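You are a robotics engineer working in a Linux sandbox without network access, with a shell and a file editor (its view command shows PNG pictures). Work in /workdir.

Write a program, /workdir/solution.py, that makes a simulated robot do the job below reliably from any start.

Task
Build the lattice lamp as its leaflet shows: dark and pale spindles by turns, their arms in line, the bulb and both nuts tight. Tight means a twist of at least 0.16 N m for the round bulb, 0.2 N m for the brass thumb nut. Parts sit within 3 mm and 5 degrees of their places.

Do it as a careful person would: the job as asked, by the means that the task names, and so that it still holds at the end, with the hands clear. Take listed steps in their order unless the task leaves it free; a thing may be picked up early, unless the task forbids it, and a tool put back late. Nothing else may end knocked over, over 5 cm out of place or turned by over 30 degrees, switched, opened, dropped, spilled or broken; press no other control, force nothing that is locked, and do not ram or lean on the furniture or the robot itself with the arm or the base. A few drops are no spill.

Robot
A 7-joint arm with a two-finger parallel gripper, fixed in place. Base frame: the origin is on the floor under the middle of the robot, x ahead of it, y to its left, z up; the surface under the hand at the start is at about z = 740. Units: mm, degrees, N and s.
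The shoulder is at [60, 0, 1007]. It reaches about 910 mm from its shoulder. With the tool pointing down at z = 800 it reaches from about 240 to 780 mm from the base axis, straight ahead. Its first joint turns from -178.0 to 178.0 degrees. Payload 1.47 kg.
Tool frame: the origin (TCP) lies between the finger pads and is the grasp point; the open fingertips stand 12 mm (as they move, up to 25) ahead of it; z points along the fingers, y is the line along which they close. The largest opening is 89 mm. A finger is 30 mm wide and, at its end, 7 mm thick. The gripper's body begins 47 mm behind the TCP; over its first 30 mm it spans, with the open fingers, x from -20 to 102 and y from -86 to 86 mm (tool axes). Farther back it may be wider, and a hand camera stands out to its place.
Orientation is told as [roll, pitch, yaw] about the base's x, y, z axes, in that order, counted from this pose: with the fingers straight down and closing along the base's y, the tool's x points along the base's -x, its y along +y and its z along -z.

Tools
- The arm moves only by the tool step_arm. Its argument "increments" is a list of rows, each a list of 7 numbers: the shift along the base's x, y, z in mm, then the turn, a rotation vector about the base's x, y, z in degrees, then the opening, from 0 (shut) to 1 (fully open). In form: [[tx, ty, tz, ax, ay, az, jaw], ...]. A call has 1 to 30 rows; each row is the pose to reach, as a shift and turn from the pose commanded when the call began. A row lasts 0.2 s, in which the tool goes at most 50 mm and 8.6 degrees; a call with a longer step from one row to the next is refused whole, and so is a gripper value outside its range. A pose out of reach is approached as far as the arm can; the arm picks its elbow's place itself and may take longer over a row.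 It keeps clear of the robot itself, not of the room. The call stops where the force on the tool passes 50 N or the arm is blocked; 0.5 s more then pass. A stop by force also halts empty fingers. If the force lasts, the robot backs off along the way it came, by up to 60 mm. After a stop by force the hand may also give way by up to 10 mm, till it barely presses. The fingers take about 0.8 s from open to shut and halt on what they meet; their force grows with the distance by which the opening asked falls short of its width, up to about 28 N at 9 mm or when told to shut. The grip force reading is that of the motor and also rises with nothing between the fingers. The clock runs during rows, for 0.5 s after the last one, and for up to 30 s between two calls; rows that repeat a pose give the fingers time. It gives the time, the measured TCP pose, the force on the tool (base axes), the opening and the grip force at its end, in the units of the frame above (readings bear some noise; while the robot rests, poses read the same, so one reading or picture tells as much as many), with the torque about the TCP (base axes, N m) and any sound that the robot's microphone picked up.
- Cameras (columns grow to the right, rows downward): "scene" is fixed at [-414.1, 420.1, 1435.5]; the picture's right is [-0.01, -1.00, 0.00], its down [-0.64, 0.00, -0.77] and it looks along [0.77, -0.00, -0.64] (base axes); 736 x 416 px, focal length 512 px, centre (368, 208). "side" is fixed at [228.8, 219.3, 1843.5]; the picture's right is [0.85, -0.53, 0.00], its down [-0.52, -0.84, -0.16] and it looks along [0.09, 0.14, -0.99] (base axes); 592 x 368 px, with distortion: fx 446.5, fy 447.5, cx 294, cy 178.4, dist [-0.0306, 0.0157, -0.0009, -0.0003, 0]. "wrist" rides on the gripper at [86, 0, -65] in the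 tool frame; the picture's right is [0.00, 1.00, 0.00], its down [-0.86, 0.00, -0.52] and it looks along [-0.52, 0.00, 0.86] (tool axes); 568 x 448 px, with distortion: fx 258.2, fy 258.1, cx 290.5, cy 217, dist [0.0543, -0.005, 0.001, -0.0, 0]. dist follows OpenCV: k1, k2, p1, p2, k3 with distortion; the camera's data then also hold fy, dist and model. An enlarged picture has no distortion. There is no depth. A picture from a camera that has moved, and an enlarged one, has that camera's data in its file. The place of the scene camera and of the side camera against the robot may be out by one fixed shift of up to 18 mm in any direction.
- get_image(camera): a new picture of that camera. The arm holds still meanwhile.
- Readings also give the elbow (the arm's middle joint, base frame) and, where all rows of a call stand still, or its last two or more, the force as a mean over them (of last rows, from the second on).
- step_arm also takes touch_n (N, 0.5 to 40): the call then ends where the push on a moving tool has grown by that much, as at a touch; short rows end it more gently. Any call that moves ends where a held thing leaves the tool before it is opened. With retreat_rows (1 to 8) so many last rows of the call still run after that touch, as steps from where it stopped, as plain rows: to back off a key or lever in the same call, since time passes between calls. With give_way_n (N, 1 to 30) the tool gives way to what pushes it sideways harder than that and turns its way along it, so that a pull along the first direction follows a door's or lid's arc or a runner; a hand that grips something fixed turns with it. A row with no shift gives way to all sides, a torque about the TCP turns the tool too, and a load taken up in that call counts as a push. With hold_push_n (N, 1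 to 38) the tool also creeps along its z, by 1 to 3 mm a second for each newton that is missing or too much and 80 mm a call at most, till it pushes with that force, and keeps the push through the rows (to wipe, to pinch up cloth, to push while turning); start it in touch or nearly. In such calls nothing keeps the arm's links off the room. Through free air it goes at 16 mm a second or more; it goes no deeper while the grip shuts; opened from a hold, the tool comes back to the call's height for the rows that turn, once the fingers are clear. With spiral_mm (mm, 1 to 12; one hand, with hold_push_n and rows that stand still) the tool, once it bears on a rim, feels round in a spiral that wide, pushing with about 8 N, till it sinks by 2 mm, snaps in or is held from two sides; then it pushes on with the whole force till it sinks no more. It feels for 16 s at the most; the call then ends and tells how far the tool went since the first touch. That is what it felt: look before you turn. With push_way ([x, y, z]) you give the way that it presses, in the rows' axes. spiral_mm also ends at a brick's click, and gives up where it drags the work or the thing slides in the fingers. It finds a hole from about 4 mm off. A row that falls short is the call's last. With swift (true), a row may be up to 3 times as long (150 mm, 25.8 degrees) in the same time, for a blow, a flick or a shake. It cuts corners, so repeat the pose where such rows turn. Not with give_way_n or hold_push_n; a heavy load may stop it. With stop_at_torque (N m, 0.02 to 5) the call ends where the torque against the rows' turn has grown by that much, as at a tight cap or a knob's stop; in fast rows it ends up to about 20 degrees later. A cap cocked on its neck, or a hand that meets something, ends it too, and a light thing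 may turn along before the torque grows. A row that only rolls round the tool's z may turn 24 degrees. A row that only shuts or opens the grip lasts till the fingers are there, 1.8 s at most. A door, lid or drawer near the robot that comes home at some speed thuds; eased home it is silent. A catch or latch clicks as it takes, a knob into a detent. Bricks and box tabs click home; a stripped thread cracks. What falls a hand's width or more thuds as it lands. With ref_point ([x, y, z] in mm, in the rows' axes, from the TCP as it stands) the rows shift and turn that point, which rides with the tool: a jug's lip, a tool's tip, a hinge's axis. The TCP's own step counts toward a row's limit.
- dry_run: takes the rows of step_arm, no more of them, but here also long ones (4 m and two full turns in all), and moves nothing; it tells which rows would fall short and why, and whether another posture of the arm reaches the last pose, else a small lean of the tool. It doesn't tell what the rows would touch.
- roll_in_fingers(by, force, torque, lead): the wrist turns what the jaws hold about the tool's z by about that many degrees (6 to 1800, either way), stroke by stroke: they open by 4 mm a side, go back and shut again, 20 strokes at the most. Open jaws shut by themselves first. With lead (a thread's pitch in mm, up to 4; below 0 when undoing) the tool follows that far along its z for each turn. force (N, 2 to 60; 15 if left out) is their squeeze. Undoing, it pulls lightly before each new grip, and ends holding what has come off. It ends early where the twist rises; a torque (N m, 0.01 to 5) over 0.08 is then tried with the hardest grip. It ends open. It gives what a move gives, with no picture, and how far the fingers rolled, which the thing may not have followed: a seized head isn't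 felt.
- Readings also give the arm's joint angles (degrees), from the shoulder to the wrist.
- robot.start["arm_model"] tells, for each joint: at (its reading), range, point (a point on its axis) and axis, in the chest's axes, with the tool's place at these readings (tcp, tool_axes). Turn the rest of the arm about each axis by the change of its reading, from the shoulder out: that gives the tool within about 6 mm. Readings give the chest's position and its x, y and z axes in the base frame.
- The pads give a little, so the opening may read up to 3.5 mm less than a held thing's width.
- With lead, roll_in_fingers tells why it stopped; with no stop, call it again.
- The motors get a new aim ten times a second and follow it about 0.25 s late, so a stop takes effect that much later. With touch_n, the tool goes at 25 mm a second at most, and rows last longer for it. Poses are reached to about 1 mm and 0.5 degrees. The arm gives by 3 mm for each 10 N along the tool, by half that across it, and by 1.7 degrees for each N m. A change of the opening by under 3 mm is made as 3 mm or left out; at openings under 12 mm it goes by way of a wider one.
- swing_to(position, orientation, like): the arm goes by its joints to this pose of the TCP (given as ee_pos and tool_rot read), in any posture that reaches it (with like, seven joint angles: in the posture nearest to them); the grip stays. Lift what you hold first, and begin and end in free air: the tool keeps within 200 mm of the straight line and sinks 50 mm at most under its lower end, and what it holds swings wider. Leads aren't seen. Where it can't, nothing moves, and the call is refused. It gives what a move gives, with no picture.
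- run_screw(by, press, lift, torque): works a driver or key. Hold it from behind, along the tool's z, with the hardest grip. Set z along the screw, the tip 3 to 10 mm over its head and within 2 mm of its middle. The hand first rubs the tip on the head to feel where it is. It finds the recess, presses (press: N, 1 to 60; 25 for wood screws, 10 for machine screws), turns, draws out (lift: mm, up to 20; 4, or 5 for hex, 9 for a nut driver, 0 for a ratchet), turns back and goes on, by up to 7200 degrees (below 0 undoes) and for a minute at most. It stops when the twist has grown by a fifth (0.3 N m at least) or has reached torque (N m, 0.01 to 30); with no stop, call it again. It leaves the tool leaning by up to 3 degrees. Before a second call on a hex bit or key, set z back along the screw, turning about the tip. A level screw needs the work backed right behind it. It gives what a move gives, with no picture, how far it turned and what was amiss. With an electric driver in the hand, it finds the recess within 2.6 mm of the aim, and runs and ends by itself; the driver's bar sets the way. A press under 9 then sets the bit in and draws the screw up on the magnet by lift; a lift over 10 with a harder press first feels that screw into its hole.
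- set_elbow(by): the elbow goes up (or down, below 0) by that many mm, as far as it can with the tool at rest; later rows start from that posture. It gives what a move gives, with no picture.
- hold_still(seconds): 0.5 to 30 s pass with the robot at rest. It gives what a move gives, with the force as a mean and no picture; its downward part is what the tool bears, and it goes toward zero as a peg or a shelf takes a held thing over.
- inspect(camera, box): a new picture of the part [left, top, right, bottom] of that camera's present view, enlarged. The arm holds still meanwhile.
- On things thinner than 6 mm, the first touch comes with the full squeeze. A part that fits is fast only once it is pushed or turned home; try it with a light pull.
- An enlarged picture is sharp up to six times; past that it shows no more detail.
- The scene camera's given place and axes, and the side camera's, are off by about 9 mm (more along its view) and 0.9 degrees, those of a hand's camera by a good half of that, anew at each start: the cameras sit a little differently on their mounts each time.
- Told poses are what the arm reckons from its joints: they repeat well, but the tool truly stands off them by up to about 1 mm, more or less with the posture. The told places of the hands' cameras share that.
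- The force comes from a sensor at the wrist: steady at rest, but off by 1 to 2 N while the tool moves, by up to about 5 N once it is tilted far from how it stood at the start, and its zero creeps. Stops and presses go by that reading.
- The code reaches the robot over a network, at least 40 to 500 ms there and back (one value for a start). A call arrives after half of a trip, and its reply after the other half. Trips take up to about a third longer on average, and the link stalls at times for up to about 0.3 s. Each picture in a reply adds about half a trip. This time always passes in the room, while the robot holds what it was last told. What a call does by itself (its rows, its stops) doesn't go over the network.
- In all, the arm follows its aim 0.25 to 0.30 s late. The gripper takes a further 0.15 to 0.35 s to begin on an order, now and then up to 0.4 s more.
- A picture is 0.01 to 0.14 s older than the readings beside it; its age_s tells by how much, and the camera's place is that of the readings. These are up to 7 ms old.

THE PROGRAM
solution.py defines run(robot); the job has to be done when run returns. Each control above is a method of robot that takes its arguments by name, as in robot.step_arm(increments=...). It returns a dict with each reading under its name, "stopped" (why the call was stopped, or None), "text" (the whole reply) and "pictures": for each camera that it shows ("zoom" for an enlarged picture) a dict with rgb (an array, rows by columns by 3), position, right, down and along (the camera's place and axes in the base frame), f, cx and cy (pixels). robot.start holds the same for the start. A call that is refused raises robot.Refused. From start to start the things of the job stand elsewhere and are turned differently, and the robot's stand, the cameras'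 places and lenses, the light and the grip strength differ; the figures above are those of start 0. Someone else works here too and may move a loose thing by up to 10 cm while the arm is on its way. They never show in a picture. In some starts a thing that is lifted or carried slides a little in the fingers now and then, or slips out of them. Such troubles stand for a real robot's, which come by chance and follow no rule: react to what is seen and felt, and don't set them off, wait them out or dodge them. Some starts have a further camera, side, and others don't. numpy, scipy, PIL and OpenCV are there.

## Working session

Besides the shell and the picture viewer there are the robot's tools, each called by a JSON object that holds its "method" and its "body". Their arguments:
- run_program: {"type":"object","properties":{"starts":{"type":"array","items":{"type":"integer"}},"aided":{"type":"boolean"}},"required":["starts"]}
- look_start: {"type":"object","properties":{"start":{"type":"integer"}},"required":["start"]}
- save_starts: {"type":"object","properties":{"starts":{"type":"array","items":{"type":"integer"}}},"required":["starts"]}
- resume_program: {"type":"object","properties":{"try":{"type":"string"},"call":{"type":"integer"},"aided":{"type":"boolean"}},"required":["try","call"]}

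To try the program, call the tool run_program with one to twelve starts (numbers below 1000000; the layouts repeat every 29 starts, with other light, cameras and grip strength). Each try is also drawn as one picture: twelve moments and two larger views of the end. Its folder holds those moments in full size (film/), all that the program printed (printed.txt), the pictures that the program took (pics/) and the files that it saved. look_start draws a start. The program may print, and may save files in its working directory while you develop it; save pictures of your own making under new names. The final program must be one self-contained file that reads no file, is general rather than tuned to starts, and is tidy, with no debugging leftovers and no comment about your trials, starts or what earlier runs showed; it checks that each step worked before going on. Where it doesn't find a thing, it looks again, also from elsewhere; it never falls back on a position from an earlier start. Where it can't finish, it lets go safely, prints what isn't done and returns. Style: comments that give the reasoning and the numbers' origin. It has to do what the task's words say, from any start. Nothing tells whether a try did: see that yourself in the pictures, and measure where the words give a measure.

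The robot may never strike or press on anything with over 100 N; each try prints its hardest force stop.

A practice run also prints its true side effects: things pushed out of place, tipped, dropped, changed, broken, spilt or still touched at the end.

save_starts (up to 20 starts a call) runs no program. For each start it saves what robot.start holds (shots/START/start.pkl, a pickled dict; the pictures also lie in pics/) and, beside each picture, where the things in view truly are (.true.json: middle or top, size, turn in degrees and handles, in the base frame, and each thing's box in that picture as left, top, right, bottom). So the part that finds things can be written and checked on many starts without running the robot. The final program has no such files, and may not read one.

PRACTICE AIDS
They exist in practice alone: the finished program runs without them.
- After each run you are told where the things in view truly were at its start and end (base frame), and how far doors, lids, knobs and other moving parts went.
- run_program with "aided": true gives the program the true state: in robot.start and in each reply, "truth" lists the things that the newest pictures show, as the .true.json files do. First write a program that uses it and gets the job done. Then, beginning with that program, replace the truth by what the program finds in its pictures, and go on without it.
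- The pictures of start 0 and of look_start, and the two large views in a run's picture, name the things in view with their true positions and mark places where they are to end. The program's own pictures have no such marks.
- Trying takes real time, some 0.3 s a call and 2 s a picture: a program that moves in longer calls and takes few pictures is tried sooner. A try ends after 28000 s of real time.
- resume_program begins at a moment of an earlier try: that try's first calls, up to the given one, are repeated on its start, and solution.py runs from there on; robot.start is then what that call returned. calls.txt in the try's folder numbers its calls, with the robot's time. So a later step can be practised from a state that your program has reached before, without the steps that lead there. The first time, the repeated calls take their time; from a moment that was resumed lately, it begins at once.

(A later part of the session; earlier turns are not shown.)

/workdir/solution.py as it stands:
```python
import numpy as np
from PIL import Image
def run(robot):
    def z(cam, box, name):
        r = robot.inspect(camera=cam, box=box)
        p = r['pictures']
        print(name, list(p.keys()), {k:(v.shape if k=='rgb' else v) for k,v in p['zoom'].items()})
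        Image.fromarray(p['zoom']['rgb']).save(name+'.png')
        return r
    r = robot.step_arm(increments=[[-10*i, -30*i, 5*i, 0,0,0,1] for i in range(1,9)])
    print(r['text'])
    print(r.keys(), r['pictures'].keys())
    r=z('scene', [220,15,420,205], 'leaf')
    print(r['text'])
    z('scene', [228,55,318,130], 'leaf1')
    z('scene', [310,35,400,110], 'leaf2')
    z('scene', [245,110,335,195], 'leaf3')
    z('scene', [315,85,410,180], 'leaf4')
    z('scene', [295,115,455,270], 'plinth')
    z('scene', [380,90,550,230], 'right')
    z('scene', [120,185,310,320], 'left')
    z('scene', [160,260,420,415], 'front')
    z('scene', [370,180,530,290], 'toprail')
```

```bash
cd /workdir; mkdir -p v; python3 -c "
import json,glob,collections,pickle
from PIL import Image, ImageDraw
names=collections.Counter()
for s in range(20):
    d=pickle.load(open(f'shots/{s}/start.pkl','rb'))
    seen={}
    for c in ['scene','wrist','side']:
        try: t=json.load(open(f'shots/{s}/pics/000_{c}.true.json'))['things']
        except: continue
        for x in t: seen[(x['name'],tuple(x['centre']))]=x
    for k,x in seen.items(): names[k[0]]+=1
    pl=[x for k,x in seen.items() if 'plinth' in k[0]][0]
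    print(s,d['ee_pos'],d['tool_rot'],pl['centre'],pl['yaw'],pl['size'],'n',len(seen),'tilt',[(k[0],x['tilt']) for k,x in seen.items() if x['tilt']>5], {c:(p['rgb'].shape,p['f']) for c,p in d['pictures'].items()})
print(names)
for k in range(0,20,4):
    im=Image.new('RGB',(736*2,416*2))
    for i in range(4):
        a=Image.open(f'shots/{k+i}/pics/000_scene.png'); ImageDraw.Draw(a).text((5,5),str(k+i),fill='red')
        im.paste(a,((i%2)*736,(i//2)*416))
    im.save(f'v/sc{k}.png')
"
```

```text
0 [256.6, 278.2, 1065.6] [0.0, 0.0, 0.0] [444.0, 391.0, 845.0] -49.0 [270.0, 145.0, 210.0] n 16 tilt [('bored post', 90)] {'scene': ((416, 736, 3), 511.5), 'wrist': ((448, 568, 3), 258.2), 'side': ((368, 592, 3), 446.5)}
1 [405.3, 121.2, 1034.6] [0.1, 0.0, -0.1] [446.0, 311.0, 845.0] 57.0 [270.0, 145.0, 210.0] n 16 tilt [] {'scene': ((416, 736, 3), 571.5), 'wrist': ((448, 568, 3), 258.2), 'side': ((368, 592, 3), 485.4)}
2 [374.0, 115.7, 1074.8] [0.0, 0.1, 0.1] [496.0, -54.0, 845.0] 0.0 [270.0, 145.0, 210.0] n 16 tilt [] {'scene': ((416, 736, 3), 546.8), 'wrist': ((448, 568, 3), 258.2), 'side': ((368, 592, 3), 485.4)}
3 [384.9, 143.8, 1098.3] [-0.2, -0.2, 0.0] [525.0, -58.0, 845.0] -82.0 [270.0, 145.0, 210.0] n 16 tilt [] {'scene': ((416, 736, 3), 415.3), 'wrist': ((448, 568, 3), 258.2), 'side': ((368, 592, 3), 406.5)}
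4 [456.5, -77.4, 1007.9] [-0.1, 0.0, -0.1] [511.0, 197.0, 845.0] -43.0 [270.0, 145.0, 210.0] n 16 tilt [('bored post', 90)] {'scene': ((416, 736, 3), 418.0), 'wrist': ((448, 568, 3), 258.2), 'side': ((368, 592, 3), 485.4)}
5 [360.1, 394.0, 1086.9] [0.0, 0.0, 0.0] [543.0, 321.0, 845.0] -37.0 [270.0, 145.0, 210.0] n 16 tilt [] {'scene': ((416, 736, 3), 471.8), 'wrist': ((448, 568, 3), 258.2), 'side': ((368, 592, 3), 367.2)}
6 [452.4, 95.8, 1036.2] [0.0, 0.1, 0.0] [439.0, 363.0, 845.0] -39.0 [270.0, 145.0, 210.0] n 16 tilt [] {'scene': ((416, 736, 3), 557.5), 'wrist': ((448, 568, 3), 258.2), 'side': ((368, 592, 3), 326.3)}
7 [104.5, 399.1, 1096.2] [0.0, 0.0, -0.1] [451.0, 309.0, 845.0] -45.0 [270.0, 145.0, 210.0] n 16 tilt [] {'scene': ((416, 736, 3), 571.5), 'wrist': ((448, 568, 3), 258.2), 'side': ((368, 592, 3), 424.3)}
8 [387.6, 9.8, 1072.6] [-0.1, 0.1, -0.1] [540.0, 210.0, 845.0] -41.0 [270.0, 145.0, 210.0] n 16 tilt [('bored post', 60)] {'scene': ((416, 736, 3), 571.5), 'wrist': ((448, 568, 3), 258.2), 'side': ((368, 592, 3), 362.2)}
9 [410.4, 300.2, 1085.3] [-0.1, 0.1, -0.1] [534.0, 410.0, 845.0] -40.0 [270.0, 145.0, 210.0] n 16 tilt [] {'scene': ((416, 736, 3), 443.9), 'wrist': ((448, 568, 3), 258.2), 'side': ((368, 592, 3), 485.4)}
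10 [365.5, 139.2, 1077.1] [0.1, 0.0, 0.0] [583.0, 282.0, 845.0] -137.0 [270.0, 145.0, 210.0] n 16 tilt [] {'scene': ((416, 736, 3), 427.1), 'wrist': ((448, 568, 3), 258.2), 'side': ((368, 592, 3), 451.8)}
11 [257.1, 437.7, 1081.2] [0.0, 0.0, 0.0] [486.0, 285.0, 845.0] -49.0 [270.0, 145.0, 210.0] n 16 tilt [] {'scene': ((416, 736, 3), 571.5), 'wrist': ((448, 568, 3), 258.2), 'side': ((368, 592, 3), 253.2)}
12 [446.4, -123.5, 1062.6] [0.0, 0.0, 0.1] [488.0, -106.0, 845.0] -90.0 [270.0, 145.0, 210.0] n 16 tilt [('bored post', 61)] {'scene': ((416, 736, 3), 403.3), 'wrist': ((448, 568, 3), 258.2), 'side': ((368, 592, 3), 338.5)}
13 [372.4, 121.7, 1086.9] [0.0, 0.0, 0.0] [438.0, 371.0, 845.0] -39.0 [270.0, 145.0, 210.0] n 16 tilt [('bored post', 57)] {'scene': ((416, 736, 3), 456.3), 'wrist': ((448, 568, 3), 258.2), 'side': ((368, 592, 3), 391.7)}
14 [475.6, 71.1, 1008.0] [0.0, -0.1, 0.0] [575.0, 287.0, 845.0] -38.0 [270.0, 145.0, 210.0] n 16 tilt [('bored post', 63)] {'scene': ((416, 736, 3), 566.4), 'wrist': ((448, 568, 3), 258.2), 'side': ((368, 592, 3), 485.4)}
15 [133.7, 419.2, 1080.8] [0.0, 0.0, 0.0] [458.0, 319.0, 845.0] -42.0 [270.0, 145.0, 210.0] n 16 tilt [('bored post', 65)] {'scene': ((416, 736, 3), 422.1), 'wrist': ((448, 568, 3), 258.2), 'side': ((368, 592, 3), 485.4)}
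16 [396.8, -263.4, 1098.3] [0.0, 0.0, 0.0] [504.0, -116.0, 845.0] -88.0 [270.0, 145.0, 210.0] n 16 tilt [('bored post', 90)] {'scene': ((416, 736, 3), 489.8), 'wrist': ((448, 568, 3), 258.2), 'side': ((368, 592, 3), 384.9)}
17 [451.6, -99.5, 994.9] [-0.1, 0.1, 0.0] [542.0, 342.0, 845.0] -46.0 [270.0, 145.0, 210.0] n 16 tilt [('bored post', 66), ('bored post', 90)] {'scene': ((416, 736, 3), 442.1), 'wrist': ((448, 568, 3), 258.2), 'side': ((368, 592, 3), 417.3)}
18 [259.5, -266.1, 1035.7] [0.0, 0.1, 0.2] [477.0, -94.0, 845.0] 78.0 [270.0, 145.0, 210.0] n 16 tilt [] {'scene': ((416, 736, 3), 423.1), 'wrist': ((448, 568, 3), 258.2), 'side': ((368, 592, 3), 458.8)}
19 [458.2, 46.1, 995.2] [0.0, 0.0, 0.0] [520.0, 300.0, 845.0] -32.0 [270.0, 145.0, 210.0] n 16 tilt [] {'scene': ((416, 736, 3), 424.2), 'wrist': ((448, 568, 3), 258.2), 'side': ((368, 592, 3), 411.9)}
Counter({'dark spindle': 100, 'pale spindle': 100, 'bored post': 80, 'weighted lamp plinth': 20, 'middle rail': 20})
```

View /workdir/v/sc0.png

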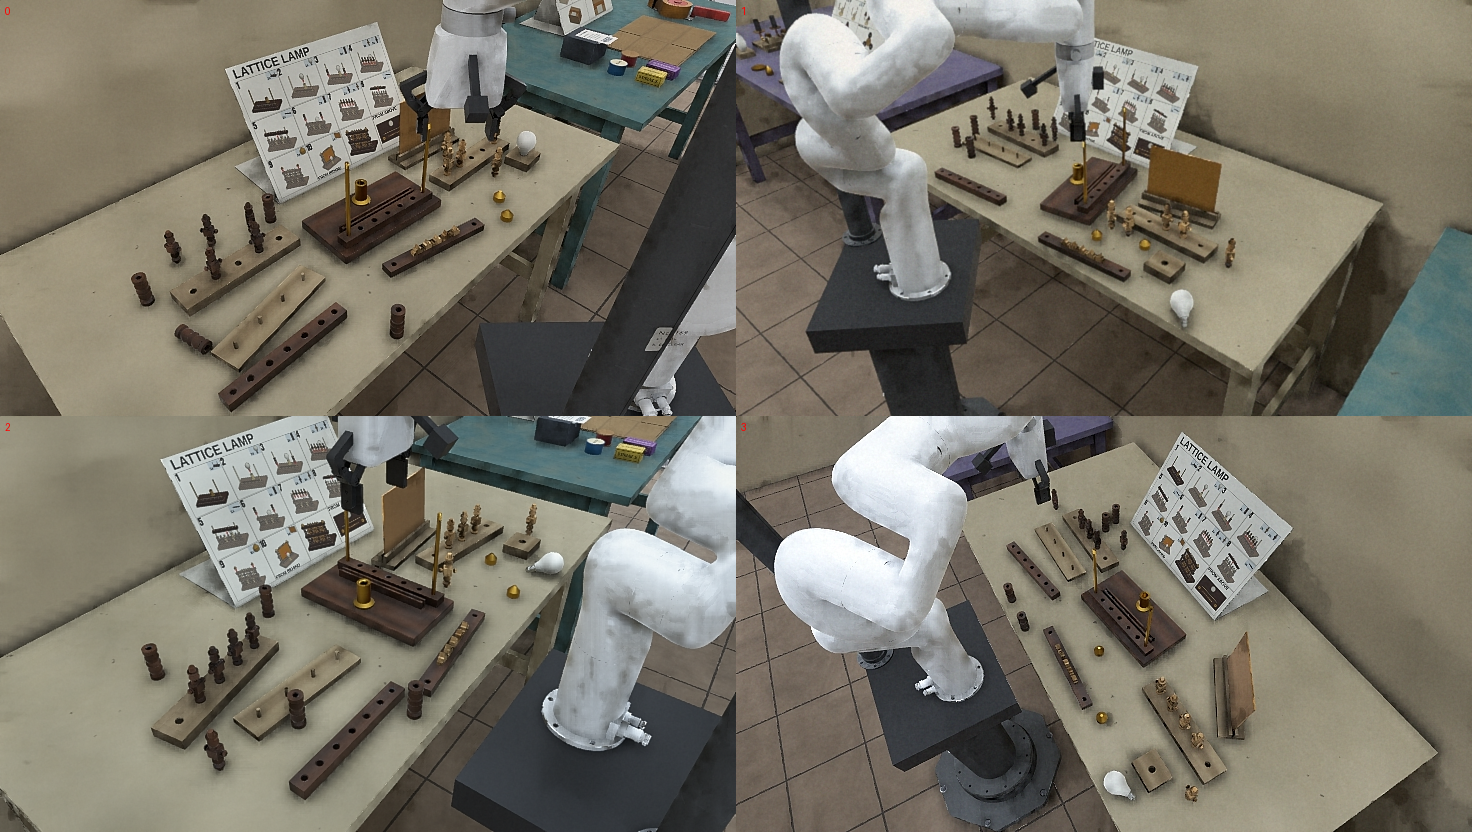

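View /workdir/v/sc4.png

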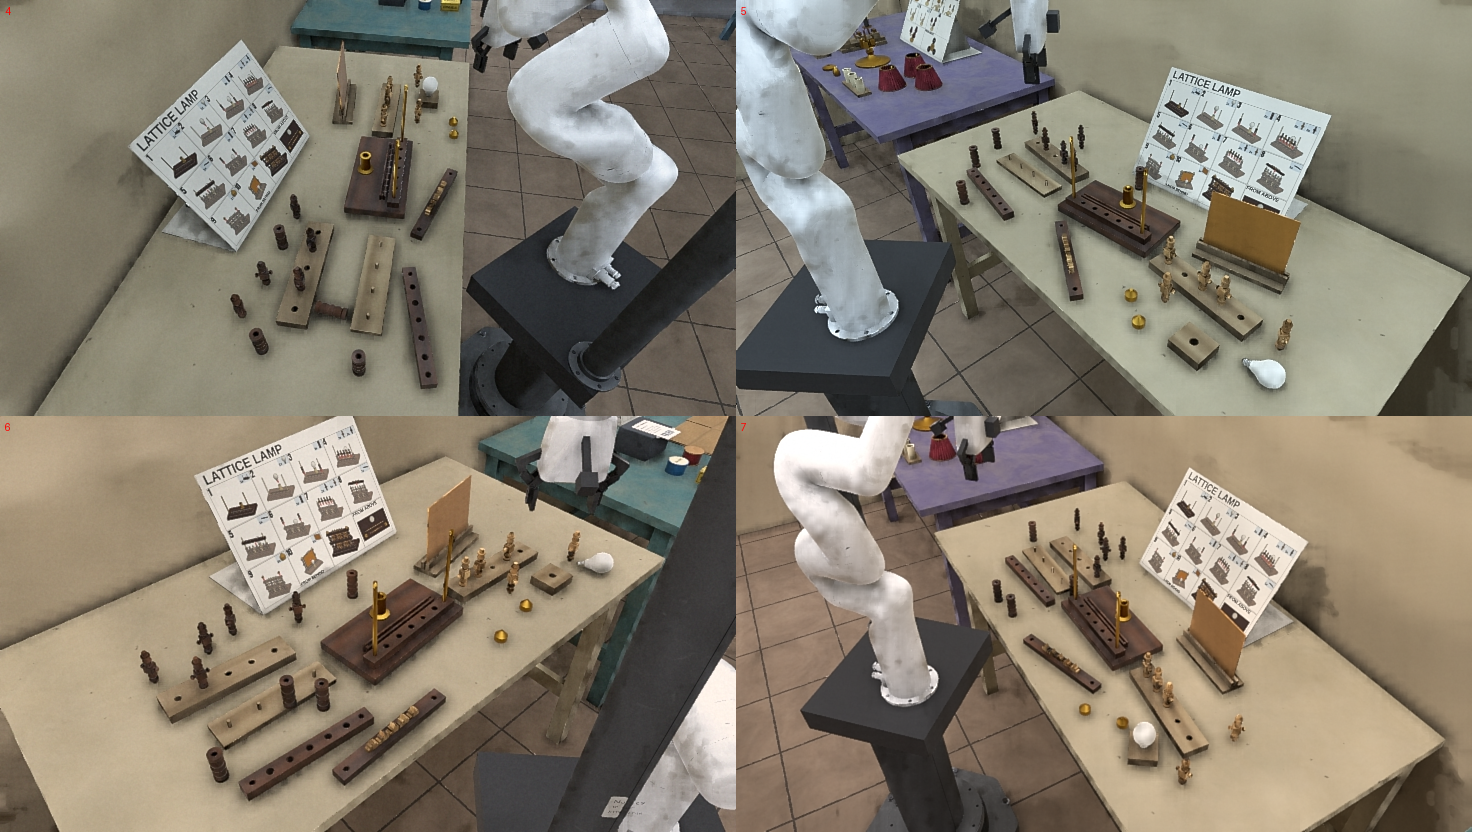

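View /workdir/v/sc8.png

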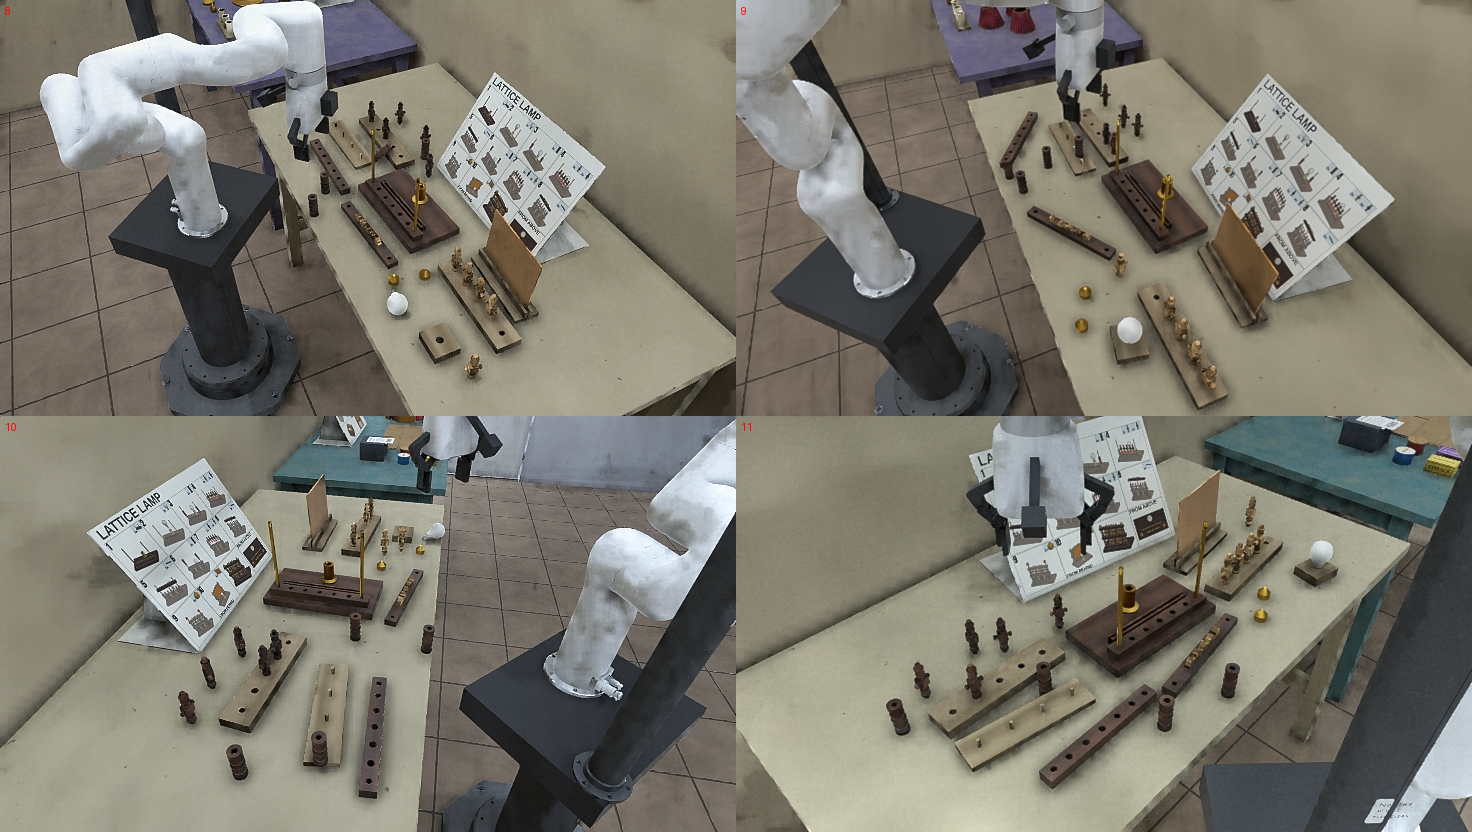

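View /workdir/v/sc12.png

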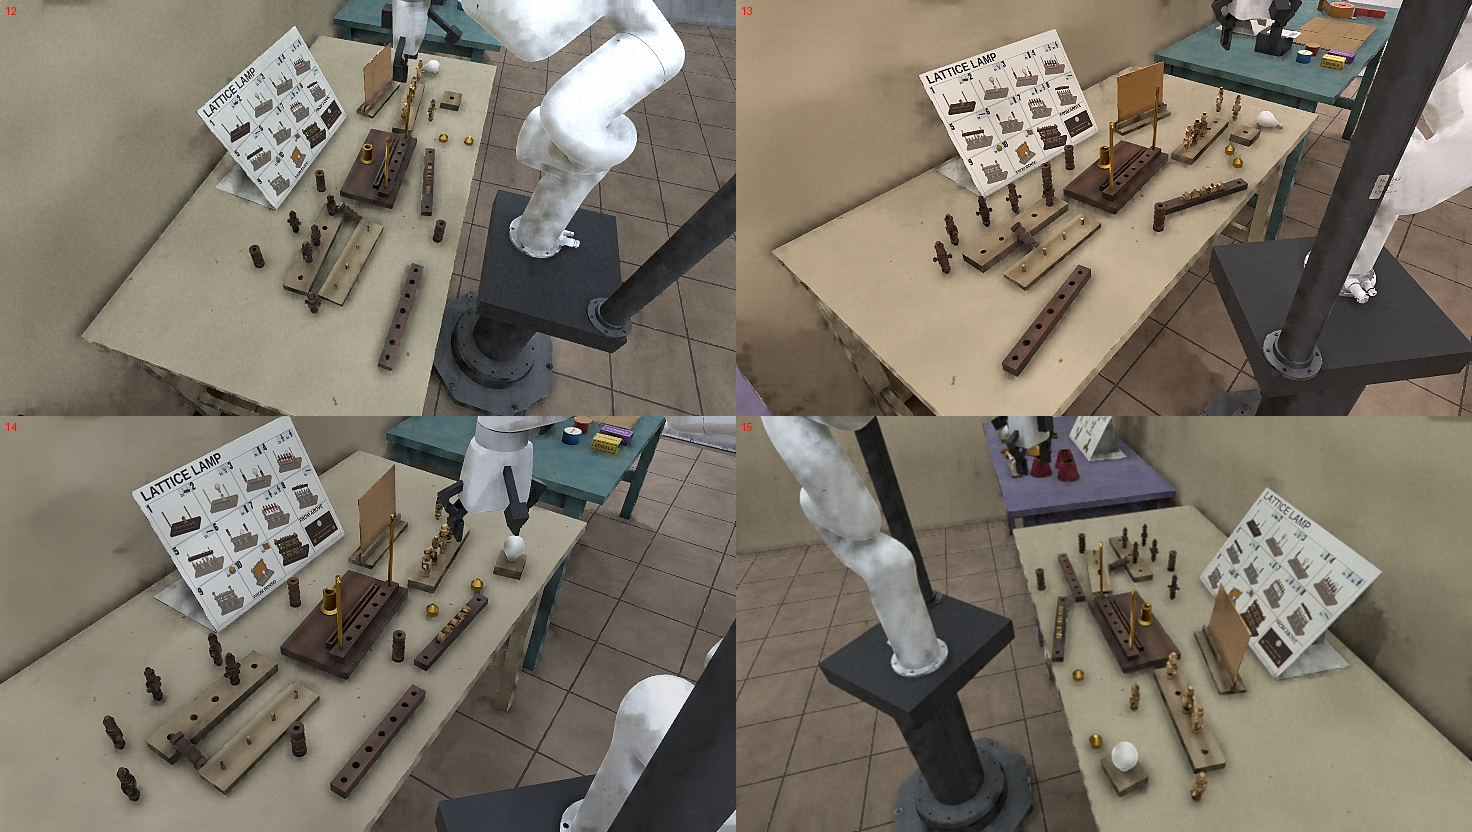

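View /workdir/v/sc16.png

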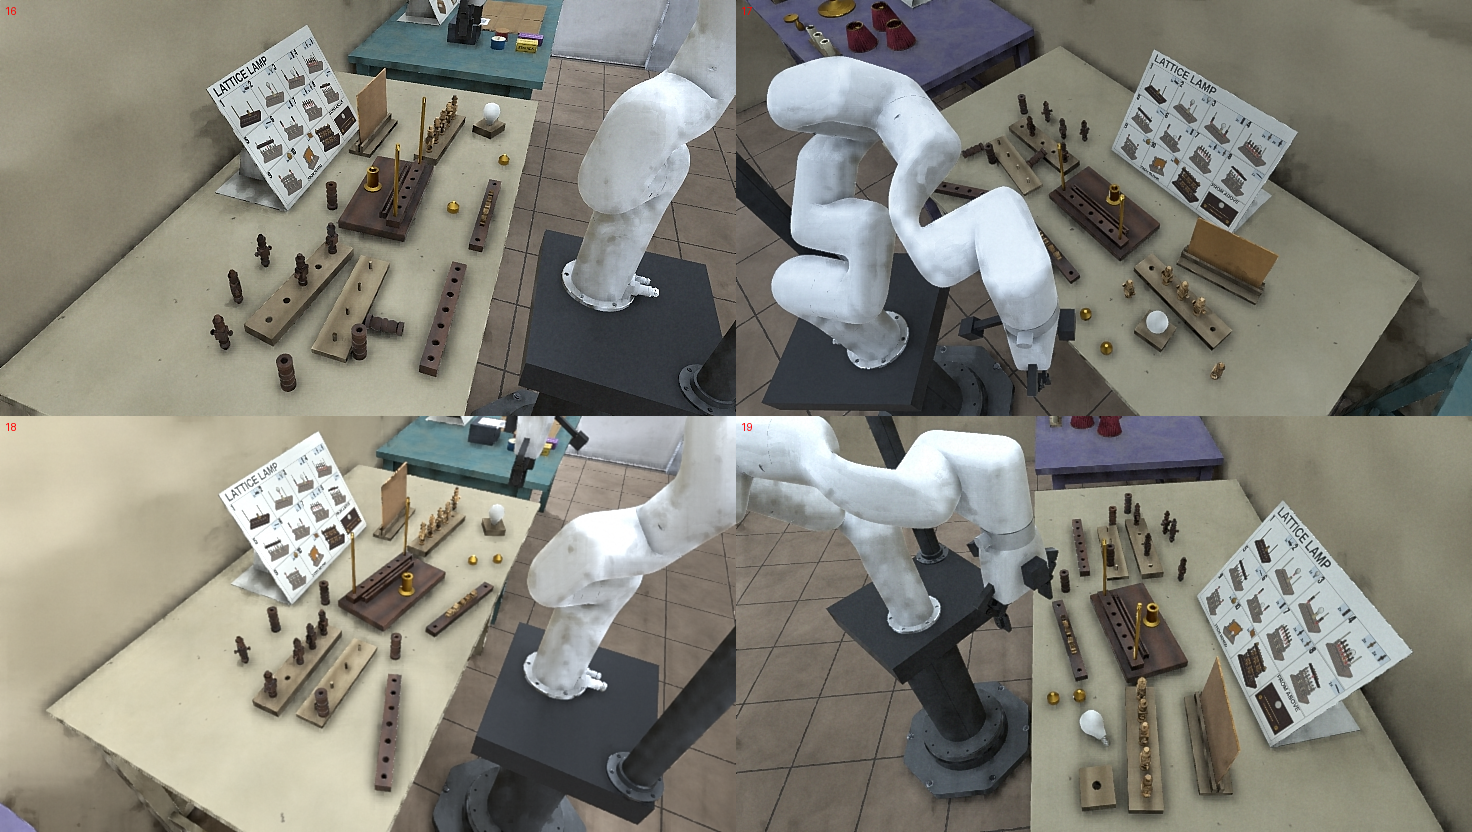

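```bash
cd /workdir; mkdir -p dev
cat > dev/base.py <<'EOF'
import numpy as np, pickle, time
from scipy.spatial.transform import Rotation as Rot
R0 = np.diag([-1., 1., -1.])
CAM_P = np.array([86., 0, -65.])
CAM_R = np.array([[0, 1, 0], [-0.856, 0, -0.517], [-0.517, 0, 0.856]]).T
def rz(a): return Rot.from_euler('z', a, degrees=True).as_matrix()
def ry(a): return Rot.from_euler('y', a, degrees=True).as_matrix()
def tool_R(rpy): return Rot.from_euler('xyz', rpy, degrees=True).as_matrix() @ R0
def rpy_of(R): return Rot.from_matrix(R @ R0.T).as_euler('xyz', degrees=True)
def hand(az, tilt=0.):
    "az: heading of the camera side; tilt>0 lowers the camera side"
    return rz(az + 180) @ ry(-tilt) @ R0
class Arm:
    def __init__(s, robot):
        s.robot = robot; s.take(robot.start); s.jaw = 1.; s.log = []
    def take(s, r):
        s.r = r; s.p = np.array(r['ee_pos']); s.R = tool_R(r['tool_rot']); s.q = np.array(r['joint angles']); return r
    def heading(s): return np.degrees(np.arctan2(-s.R[0, 1], s.R[1, 1])) + 180
    def move(s, p, R=None, jaw=None, step=40., turn=8., **kw):
        if jaw is not None: s.jaw = jaw
        p = np.array(p, float); R = s.R if R is None else R
        # split in heading and the rest, heading takes the way the wrist allows
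        h0 = s.heading(); h1 = np.degrees(np.arctan2(-R[0, 1], R[1, 1])) + 180
        a0 = np.degrees(np.arctan2(s.p[1], s.p[0] - 60)); a1 = np.degrees(np.arctan2(p[1], p[0] - 60))
        d = (h1 - h0 + 180) % 360 - 180
        d = min([d, d + 360, d - 360], key=lambda d: abs(d) if abs(s.q[6] + (a1 - a0) - d) < 170 else 1000 + abs(s.q[6] + (a1 - a0) - d))
        rest = Rot.from_matrix(s.R.T @ rz(-d) @ R).as_rotvec()
        n = int(max(1, np.ceil(np.linalg.norm(p - s.p) / step), np.ceil(np.hypot(d, np.degrees(np.linalg.norm(rest))) / turn)))
        way = [(s.p + (p - s.p) * i / n, rz(d * i / n) @ s.R @ Rot.from_rotvec(rest * i / n).as_matrix()) for i in range(1, n + 1)]
        while way:
            part, way = way[:20], way[20:]
            rows = [list(a - s.p) + list(Rot.from_matrix(B @ s.R.T).as_rotvec(degrees=True)) + [s.jaw] for a, B in part]
            r = s.take(s.robot.step_arm(increments=[[float(x) for x in r] for r in rows], **kw))
            if r['stopped']: print('STOP', r['stopped']); break
        return s.r
    def shot(s, name, cam='wrist', box=None):
        r = s.robot.get_image(camera=cam) if box is None else s.robot.inspect(camera=cam, box=[int(round(b)) for b in box])
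        pic = dict(list(r['pictures'].values())[0]); pic.update(name=name, p=s.p.copy(), R=s.R.copy(), q=s.q.copy(), cam=cam, width=s.r['gripper_width'])
        s.log.append(pic); return pic
    def zoom(s, name, X, size, cam='wrist'):
        if cam == 'wrist':
            c = s.p + s.R @ CAM_P; A = s.R @ CAM_R; f, cx, cy, W, H = 258.2, 290.5, 217., 568, 448
        else:
            q = s.robot.start['pictures'][cam]; c = q['position']; A = np.array([q['right'], q['down'], q['along']]).T; f, cx, cy = q['f'], q['cx'], q['cy']; H, W = q['rgb'].shape[:2]
        v = (np.array(X) - c) @ A; u = np.array([cx, cy]) + f * v[:2] / v[2]; h = f * size / v[2] / 2
        return s.shot(name, cam, [max(0, u[0] - h * W / H), max(0, u[1] - h), min(W, u[0] + h * W / H), min(H, u[1] + h)])
    def aim(s, X, az, off, dist, up=10.):
        "camera at heading az from X, off degrees from the vertical, X 'up' degrees above the picture's centre"
        R = hand(az, off + up - 31.1)
        c = np.array(X) + dist * np.array([np.sin(np.radians(off)) * np.cos(np.radians(az)), np.sin(np.radians(off)) * np.sin(np.radians(az)), np.cos(np.radians(off))])
        return c - R @ CAM_P, R
    def save(s, name='log.pkl'): pickle.dump(s.log, open(name, 'wb'))
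EOF
python3 - <<'EOF'
import sys; sys.path.insert(0,'/workdir/dev')
from base import *
for s in range(0,20,2):
    d=pickle.load(open(f'/workdir/shots/{s}/start.pkl','rb'))
    R=tool_R(d['tool_rot']); w=d['pictures']['wrist']
    print(s,(R.T@(w['position']-d['ee_pos'])).round(1),(R.T@w['right']).round(3),(R.T@w['along']).round(3), w['cx'],w['cy'], d['joint angles'])
print(hand(0,30).round(2))
EOF
cat > dev/e1.py <<'EOF'
def run(robot):
    a = Arm(robot); t0 = time.time()
    def go(p, R, safe=1060):
        z = max(safe, a.p[2])
        if a.p[2] < safe: a.move([a.p[0], a.p[1], safe])
        a.move([p[0], p[1], max(safe, p[2])], R); a.move(p, R); a.move(p, R)
        print(np.round(p), np.round(a.p - p, 1), a.q, round(time.time() - t0, 1))
    P = np.array([444., 391., 770.])
    # plinth from above and obliquely
    for az, off in [(45, 0), (135, 20), (-45, 20), (90, 10), (0,10), (170, 35), (-100, 35)]:
        go(*a.aim(P, az, off, 370))
        a.shot(f'plinth_{az}_{off}'); a.zoom(f'plinthz_{az}_{off}', P + [0, 0, 20], 260)
    go([400, 330, 1040], hand(-135, 40))
    a.shot('leaf')
    for b in [(130,60,290,186),(270,60,430,186),(130,150,290,276),(270,150,430,276)]: a.shot('leafz', box=b)
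    a.save()
EOF
cat dev/base.py dev/e1.py > solution.py
```

```text
0 [ 87.   -1.  -65.5] [-0.001  1.     0.   ] [-0.517 -0.001  0.856] 290.5 217.0 [54.3, -26.9, 0.3, 126.3, 0.2, 80.6, -125.4]
2 [ 85.8   0.9 -65.7] [ 0.  1. -0.] [-0.517  0.     0.856] 290.5 217.0 [67.4, -35.9, -33.9, 124.7, -19.1, 86.5, -140.0]
4 [ 86.6   1.6 -65.4] [-0.001  1.    -0.002] [-0.517  0.001  0.856] 290.5 217.0 [-98.3, -50.3, 63.6, 121.3, 43.5, 87.6, 131.8]
6 [ 89.9  -1.  -63.4] [-0.001  1.    -0.001] [-0.517 -0.     0.856] 290.5 217.0 [94.5, -40.6, -60.6, 118.2, -34.6, 85.6, -135.9]
8 [ 86.3   1.6 -65.6] [-0.002  1.    -0.   ] [-0.516 -0.001  0.857] 290.5 217.0 [76.6, -53.3, -45.6, 123.9, -35.3, 97.8, -140.0]
10 [ 85.1   1.  -65.5] [-0.001  1.    -0.   ] [-0.517 -0.     0.856] 290.5 217.0 [68.1, -34.3, -31.7, 124.4, -17.2, 85.8, -137.6]
12 [ 85.1  -0.5 -65.5] [ 0.  1. -0.] [-0.517  0.     0.856] 290.5 217.0 [-102.0, -42.5, 59.8, 113.6, 35.7, 90.9, 130.3]
14 [ 87.    1.4 -65.6] [0.001 1.    0.001] [-0.515 -0.001  0.857] 290.5 217.0 [92.0, -36.4, -66.2, 119.4, -33.6, 79.2, -142.2]
16 [ 86.3  -0.8 -65.1] [-0.     1.     0.001] [-0.517 -0.001  0.856] 290.5 217.0 [-35.7, -9.7, -2.1, 105.8, -0.4, 83.8, 142.3]
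18 [ 85.5  -1.  -65.4] [-0.001  1.     0.   ] [-0.518 -0.001  0.855] 290.5 217.0 [-52.7, -28.7, -0.3, 132.5, -0.2, 76.1, 126.9]
[[ 0.87 -0.   -0.5 ]
 [-0.   -1.    0.  ]
 [-0.5   0.   -0.87]]
```

{"method": "run_program", "body": {"starts": [0]}}

```text
start 0: the program ran to its end; ended at 69 s after 53 calls; force stops 0; side effects: none; picture: runs/005_start0/film.png
truly, at the start (base frame, mm): weighted lamp plinth middle [444.0, 391.0, 845.0], turned -49.0 degrees; dark spindle middle [317.0, 771.0, 780.0], turned 69.0 degrees; dark spindle middle [260.0, 681.0, 791.0], turned -45.0 degrees; dark spindle middle [363.0, 713.0, 780.0], turned -96.0 degrees; dark spindle middle [327.0, 613.0, 791.0], turned -45.0 degrees; dark spindle middle [398.0, 639.0, 780.0], turned 14.0 degrees; pale spindle middle [576.0, 216.0, 791.0], turned -45.0 degrees; pale spindle middle [610.0, 182.0, 791.0], turned -45.0 degrees; pale spindle middle [666.0, 206.0, 780.0], turned -49.0 degrees; pale spindle middle [592.0, 100.0, 780.0], turned 140.0 degrees; pale spindle middle [711.0, 81.0, 791.0], turned -45.0 degrees; bored post middle [144.0, 359.0, 771.0], turned -154.0 degrees; bored post middle [129.0, 692.0, 751.0], turned -34.0 degrees; bored post middle [441.0, 607.0, 771.0], turned 114.0 degrees; bored post middle [220.0, 797.0, 771.0], turned 28.0 degrees; middle rail middle [102.0, 536.0, 750.0], turned 136.0 degrees
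truly, at the end (base frame, mm): weighted lamp plinth middle [444.0, 391.0, 845.0], turned -49.0 degrees; dark spindle middle [317.0, 771.0, 780.0], turned 69.0 degrees; dark spindle middle [260.0, 681.0, 791.0], turned -45.0 degrees; dark spindle middle [363.0, 713.0, 780.0], turned -96.0 degrees; dark spindle middle [327.0, 613.0, 791.0], turned -45.0 degrees; dark spindle middle [398.0, 639.0, 780.0], turned 14.0 degrees; pale spindle middle [576.0, 216.0, 791.0], turned -45.0 degrees; pale spindle middle [610.0, 182.0, 791.0], turned -45.0 degrees; pale spindle middle [666.0, 206.0, 780.0], turned -49.0 degrees; pale spindle middle [592.0, 100.0, 780.0], turned 140.0 degrees; pale spindle middle [711.0, 81.0, 791.0], turned -45.0 degrees; bored post middle [144.0, 359.0, 771.0], turned -154.0 degrees; bored post middle [129.0, 692.0, 751.0], turned -34.0 degrees; bored post middle [441.0, 607.0, 771.0], turned 114.0 degrees; bored post middle [220.0, 797.0, 771.0], turned 28.0 degrees; middle rail middle [102.0, 536.0, 750.0], turned 136.0 degrees
[ 404.  351. 1048.] [-0.4  0.6 -0.3] [ 31.7 -13.6  12.9 124.8   4.3  47.2  -2.6] 3.2
[ 414.  421. 1051.] [ 0.2  0.2 -0.4] [ 36.9  14.5  14.6  85.5  -2.3  80.1 -83.7] 7.4
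[ 474.  361. 1051.] [ 0.2 -0.   0.2] [47.2 14.3 -6.7 85.2  0.8 80.7 85.4] 12.9
[ 444.  383. 1054.] [ 0.1 -0.4 -0.2] [ 37.5   6.3   4.4  97.3   8.2  69.3 -50.7] 17.5
[ 436.  391. 1054.] [-0.3  0.  -0.1] [44.1  6.4  5.6 97.2 -9.5 69.5 52.7] 21.7
[ 333.  411. 1031.] [ 0.   0.2 -0.6] [  42.1   -0.9   19.9  109.3  -13.9   67.9 -103.2] 27.1
[ 424.  280. 1031.] [-1.   0.3 -0.8] [ 31.2 -11.3   1.7 121.6  12.   60.8 128.2] 33.6
[ 400  330 1040] [ 0.1 -0.8  0.1] [ 26.9 -25.7  17.8 145.9  21.2  19.8 163.2] 37.2
```

```bash
cd /workdir; cat > dev/mont.py <<'EOF'
import sys, pickle, numpy as np
from PIL import Image, ImageDraw
def mont(pics, out, cols=3, scale=1., gamma=1.):
    ims=[Image.fromarray((255*(p['rgb']/255.)**gamma).astype('uint8')) for p in pics]
    ims=[i.resize((int(i.width*scale),int(i.height*scale)), Image.LANCZOS) for i in ims]
    w=max(i.width for i in ims); h=max(i.height for i in ims); rows=(len(ims)+cols-1)//cols
    M=Image.new('RGB',(w*cols,h*rows))
    for k,(i,p) in enumerate(zip(ims,pics)):
        ImageDraw.Draw(i).text((3,3),str(p.get('name','')),fill='red'); M.paste(i,(k%cols*w,k//cols*h))
    M.save(out)
if __name__=='__main__':
    L=pickle.load(open(sys.argv[1],'rb'))
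    idx=eval(sys.argv[2]); 
    mont([dict(L[i],name=f"{i} {L[i].get('name','')}") for i in idx],'/workdir/v/m.png',int(sys.argv[3]) if len(sys.argv)>3 else 3,float(sys.argv[4]) if len(sys.argv)>4 else 1., float(sys.argv[5]) if len(sys.argv)>5 else 1.)
EOF
python3 dev/mont.py runs/005_start0/log.pkl "[0,1,11,14,15,16]"
```

```text
(no output)
```

View /workdir/v/m.png

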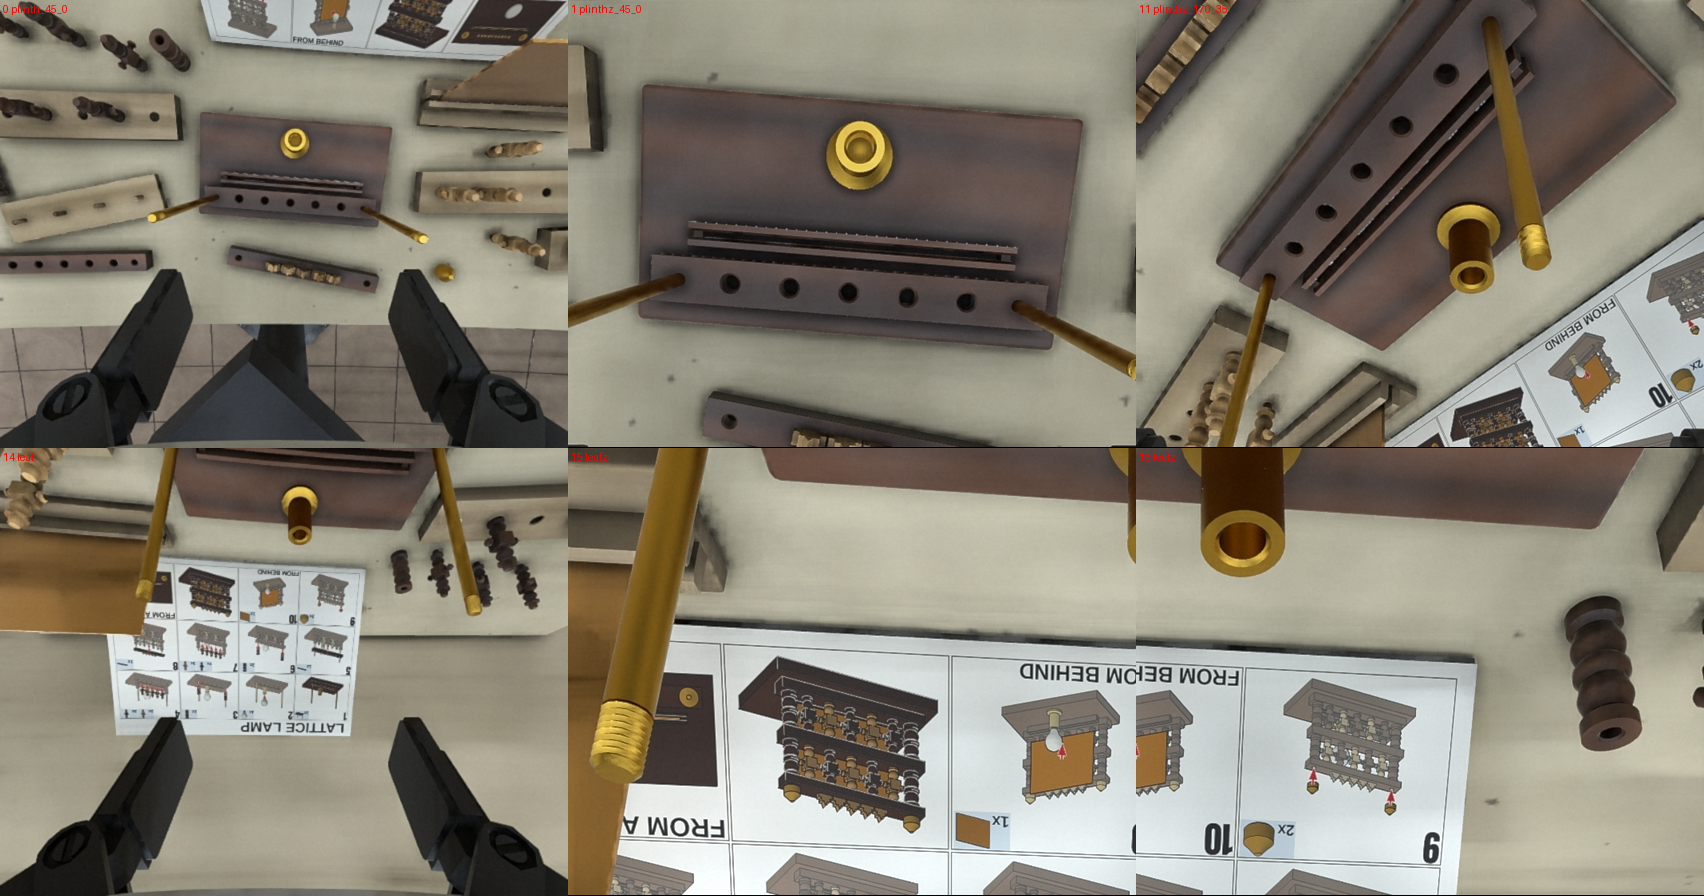

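```bash
cd /workdir; python3 - <<'EOF'
import sys; sys.path.insert(0,'/workdir/dev')
from base import *
d=pickle.load(open('shots/0/start.pkl','rb'))['pictures']['scene']
def bp(q,u,v,z):
    r=q['right']*(u-q['cx'])/q['f']+q['down']*(v-q['cy'])/q['f']+q['along']; return (q['position']+r*(z-q['position'][2])/r[2]).round()
for n,u,v,z in [('nut',499,197,750),('nut',506,216,750),('bulb',526,140,795),('toprail',434,243,760),('panel',422,155,750),('post',397,322,771),('leafTL',231,66,1000),('leafBL',281,203,742),('leafBR',410,145,742)]: print(n,bp(d,u,v,z))
EOF
cat > dev/e2.py <<'EOF'
def run(robot):
    global CAM_P
    a = Arm(robot); t0 = time.time()
    CAM_P = a.R.T @ (robot.start['pictures']['wrist']['position'] - a.p)
    def go(p, R, safe=1060):
        if a.p[2] < safe: a.move([a.p[0], a.p[1], safe])
        a.move([p[0], p[1], max(safe, p[2])], R); a.move(p, R); a.move(p, R)
        print(np.round(p), np.round(a.p - p, 1), a.q, round(time.time() - t0, 1))
    # the hand, seen by the scene camera
    for az in (90, 0, -45):
        go([120, 480, 1000], hand(az, 0))
        a.zoom(f'hand{az}', a.p + [0, 0, 110], 300, 'scene')
        a.zoom(f'handz{az}', a.p + [0, 0, 20], 130, 'scene')
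        if az < 0: break
        for j in (.3, 0):
            a.move(a.p, jaw=j); a.move(a.p); a.move(a.p)
            a.zoom(f'handz{az}_{j}', a.p + [0, 0, 20], 130, 'scene')
            if az == 0: a.shot(f'fingers{j}')
        a.move(a.p, jaw=1)
    for name, X, size, views in [
        ('post', [144, 359, 771], 90, [(90, 45, 260), (0, 45, 300), (45, 0, 250)]),
        ('mid', [102, 536, 755], 220, [(45, 0, 280), (45, 40, 300)]),
        ('dspin', [260, 681, 791], 100, [(45, 0, 260), (-135, 50, 300), (135, 50, 300), (45, 50, 300)]),
        ('top', [345, 290, 760], 220, [(45, 0, 320), (-135, 40, 350), (135, 30, 350)]),
        ('nut', [440, 110, 752], 120, [(0, 0, 260), (-90, 50, 300), (90, 30, 380)]),
        ('pspin', [592, 100, 780], 100, [(0, 0, 280), (-130, 50, 300), (-40, 50, 300)]),
        ('bulb', [640, 20, 785], 100, [(0, 0, 280), (-110, 55, 300), (-40, 50, 300)]),
        ('panel', [640, 290, 820], 260, [(45, 0, 330), (-120, 45, 380), (-45, 30, 380)])]:
        for az, off, dist in views:
            go(*a.aim(X, az, off, dist))
            a.zoom(f'{name}_{az}_{off}', X, size)
    a.save()
EOF
cat dev/base.py dev/e2.py > solution.py
```

```text
nut [451. 133. 750.]
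nut [388. 131. 750.]
bulb [609.  45. 795.]
toprail [297. 290. 760.]
panel [615. 285. 750.]
post [102. 371. 771.]
leafTL [ 563.  691. 1000.]
leafBL [443. 603. 742.]
leafBR [672. 310. 742.]
```

```bash
cd /workdir; python3 - <<'EOF'
import sys; sys.path.insert(0,'/workdir/dev')
from base import *
d=pickle.load(open('shots/0/start.pkl','rb'))['pictures']['wrist']
def bp(q,u,v,z):
    r=q['right']*(u-q['cx'])/q['f']+q['down']*(v-q['cy'])/q['f']+q['along']; return (q['position']+r*(z-q['position'][2])/r[2]).round()
for n,u,v,z in [('nut',197,233,750),('nut',205,260,750),('toprail',290,185,760),('post',365,28,771)]: print(n,bp(d,u,v,z))
EOF
sed -i 's/\[345, 290, 760\]/[335, 278, 760]/; s/\[440, 110, 752\]/[455, 122, 752]/; s/\[640, 20, 785\]/[648, 32, 785]/; s/\[640, 290, 820\]/[655, 275, 820]/' dev/e2.py; cat dev/base.py dev/e2.py > solution.py
```

```text
nut [433. 109. 750.]
nut [496. 113. 750.]
toprail [335. 276. 760.]
post [138. 361. 771.]
```

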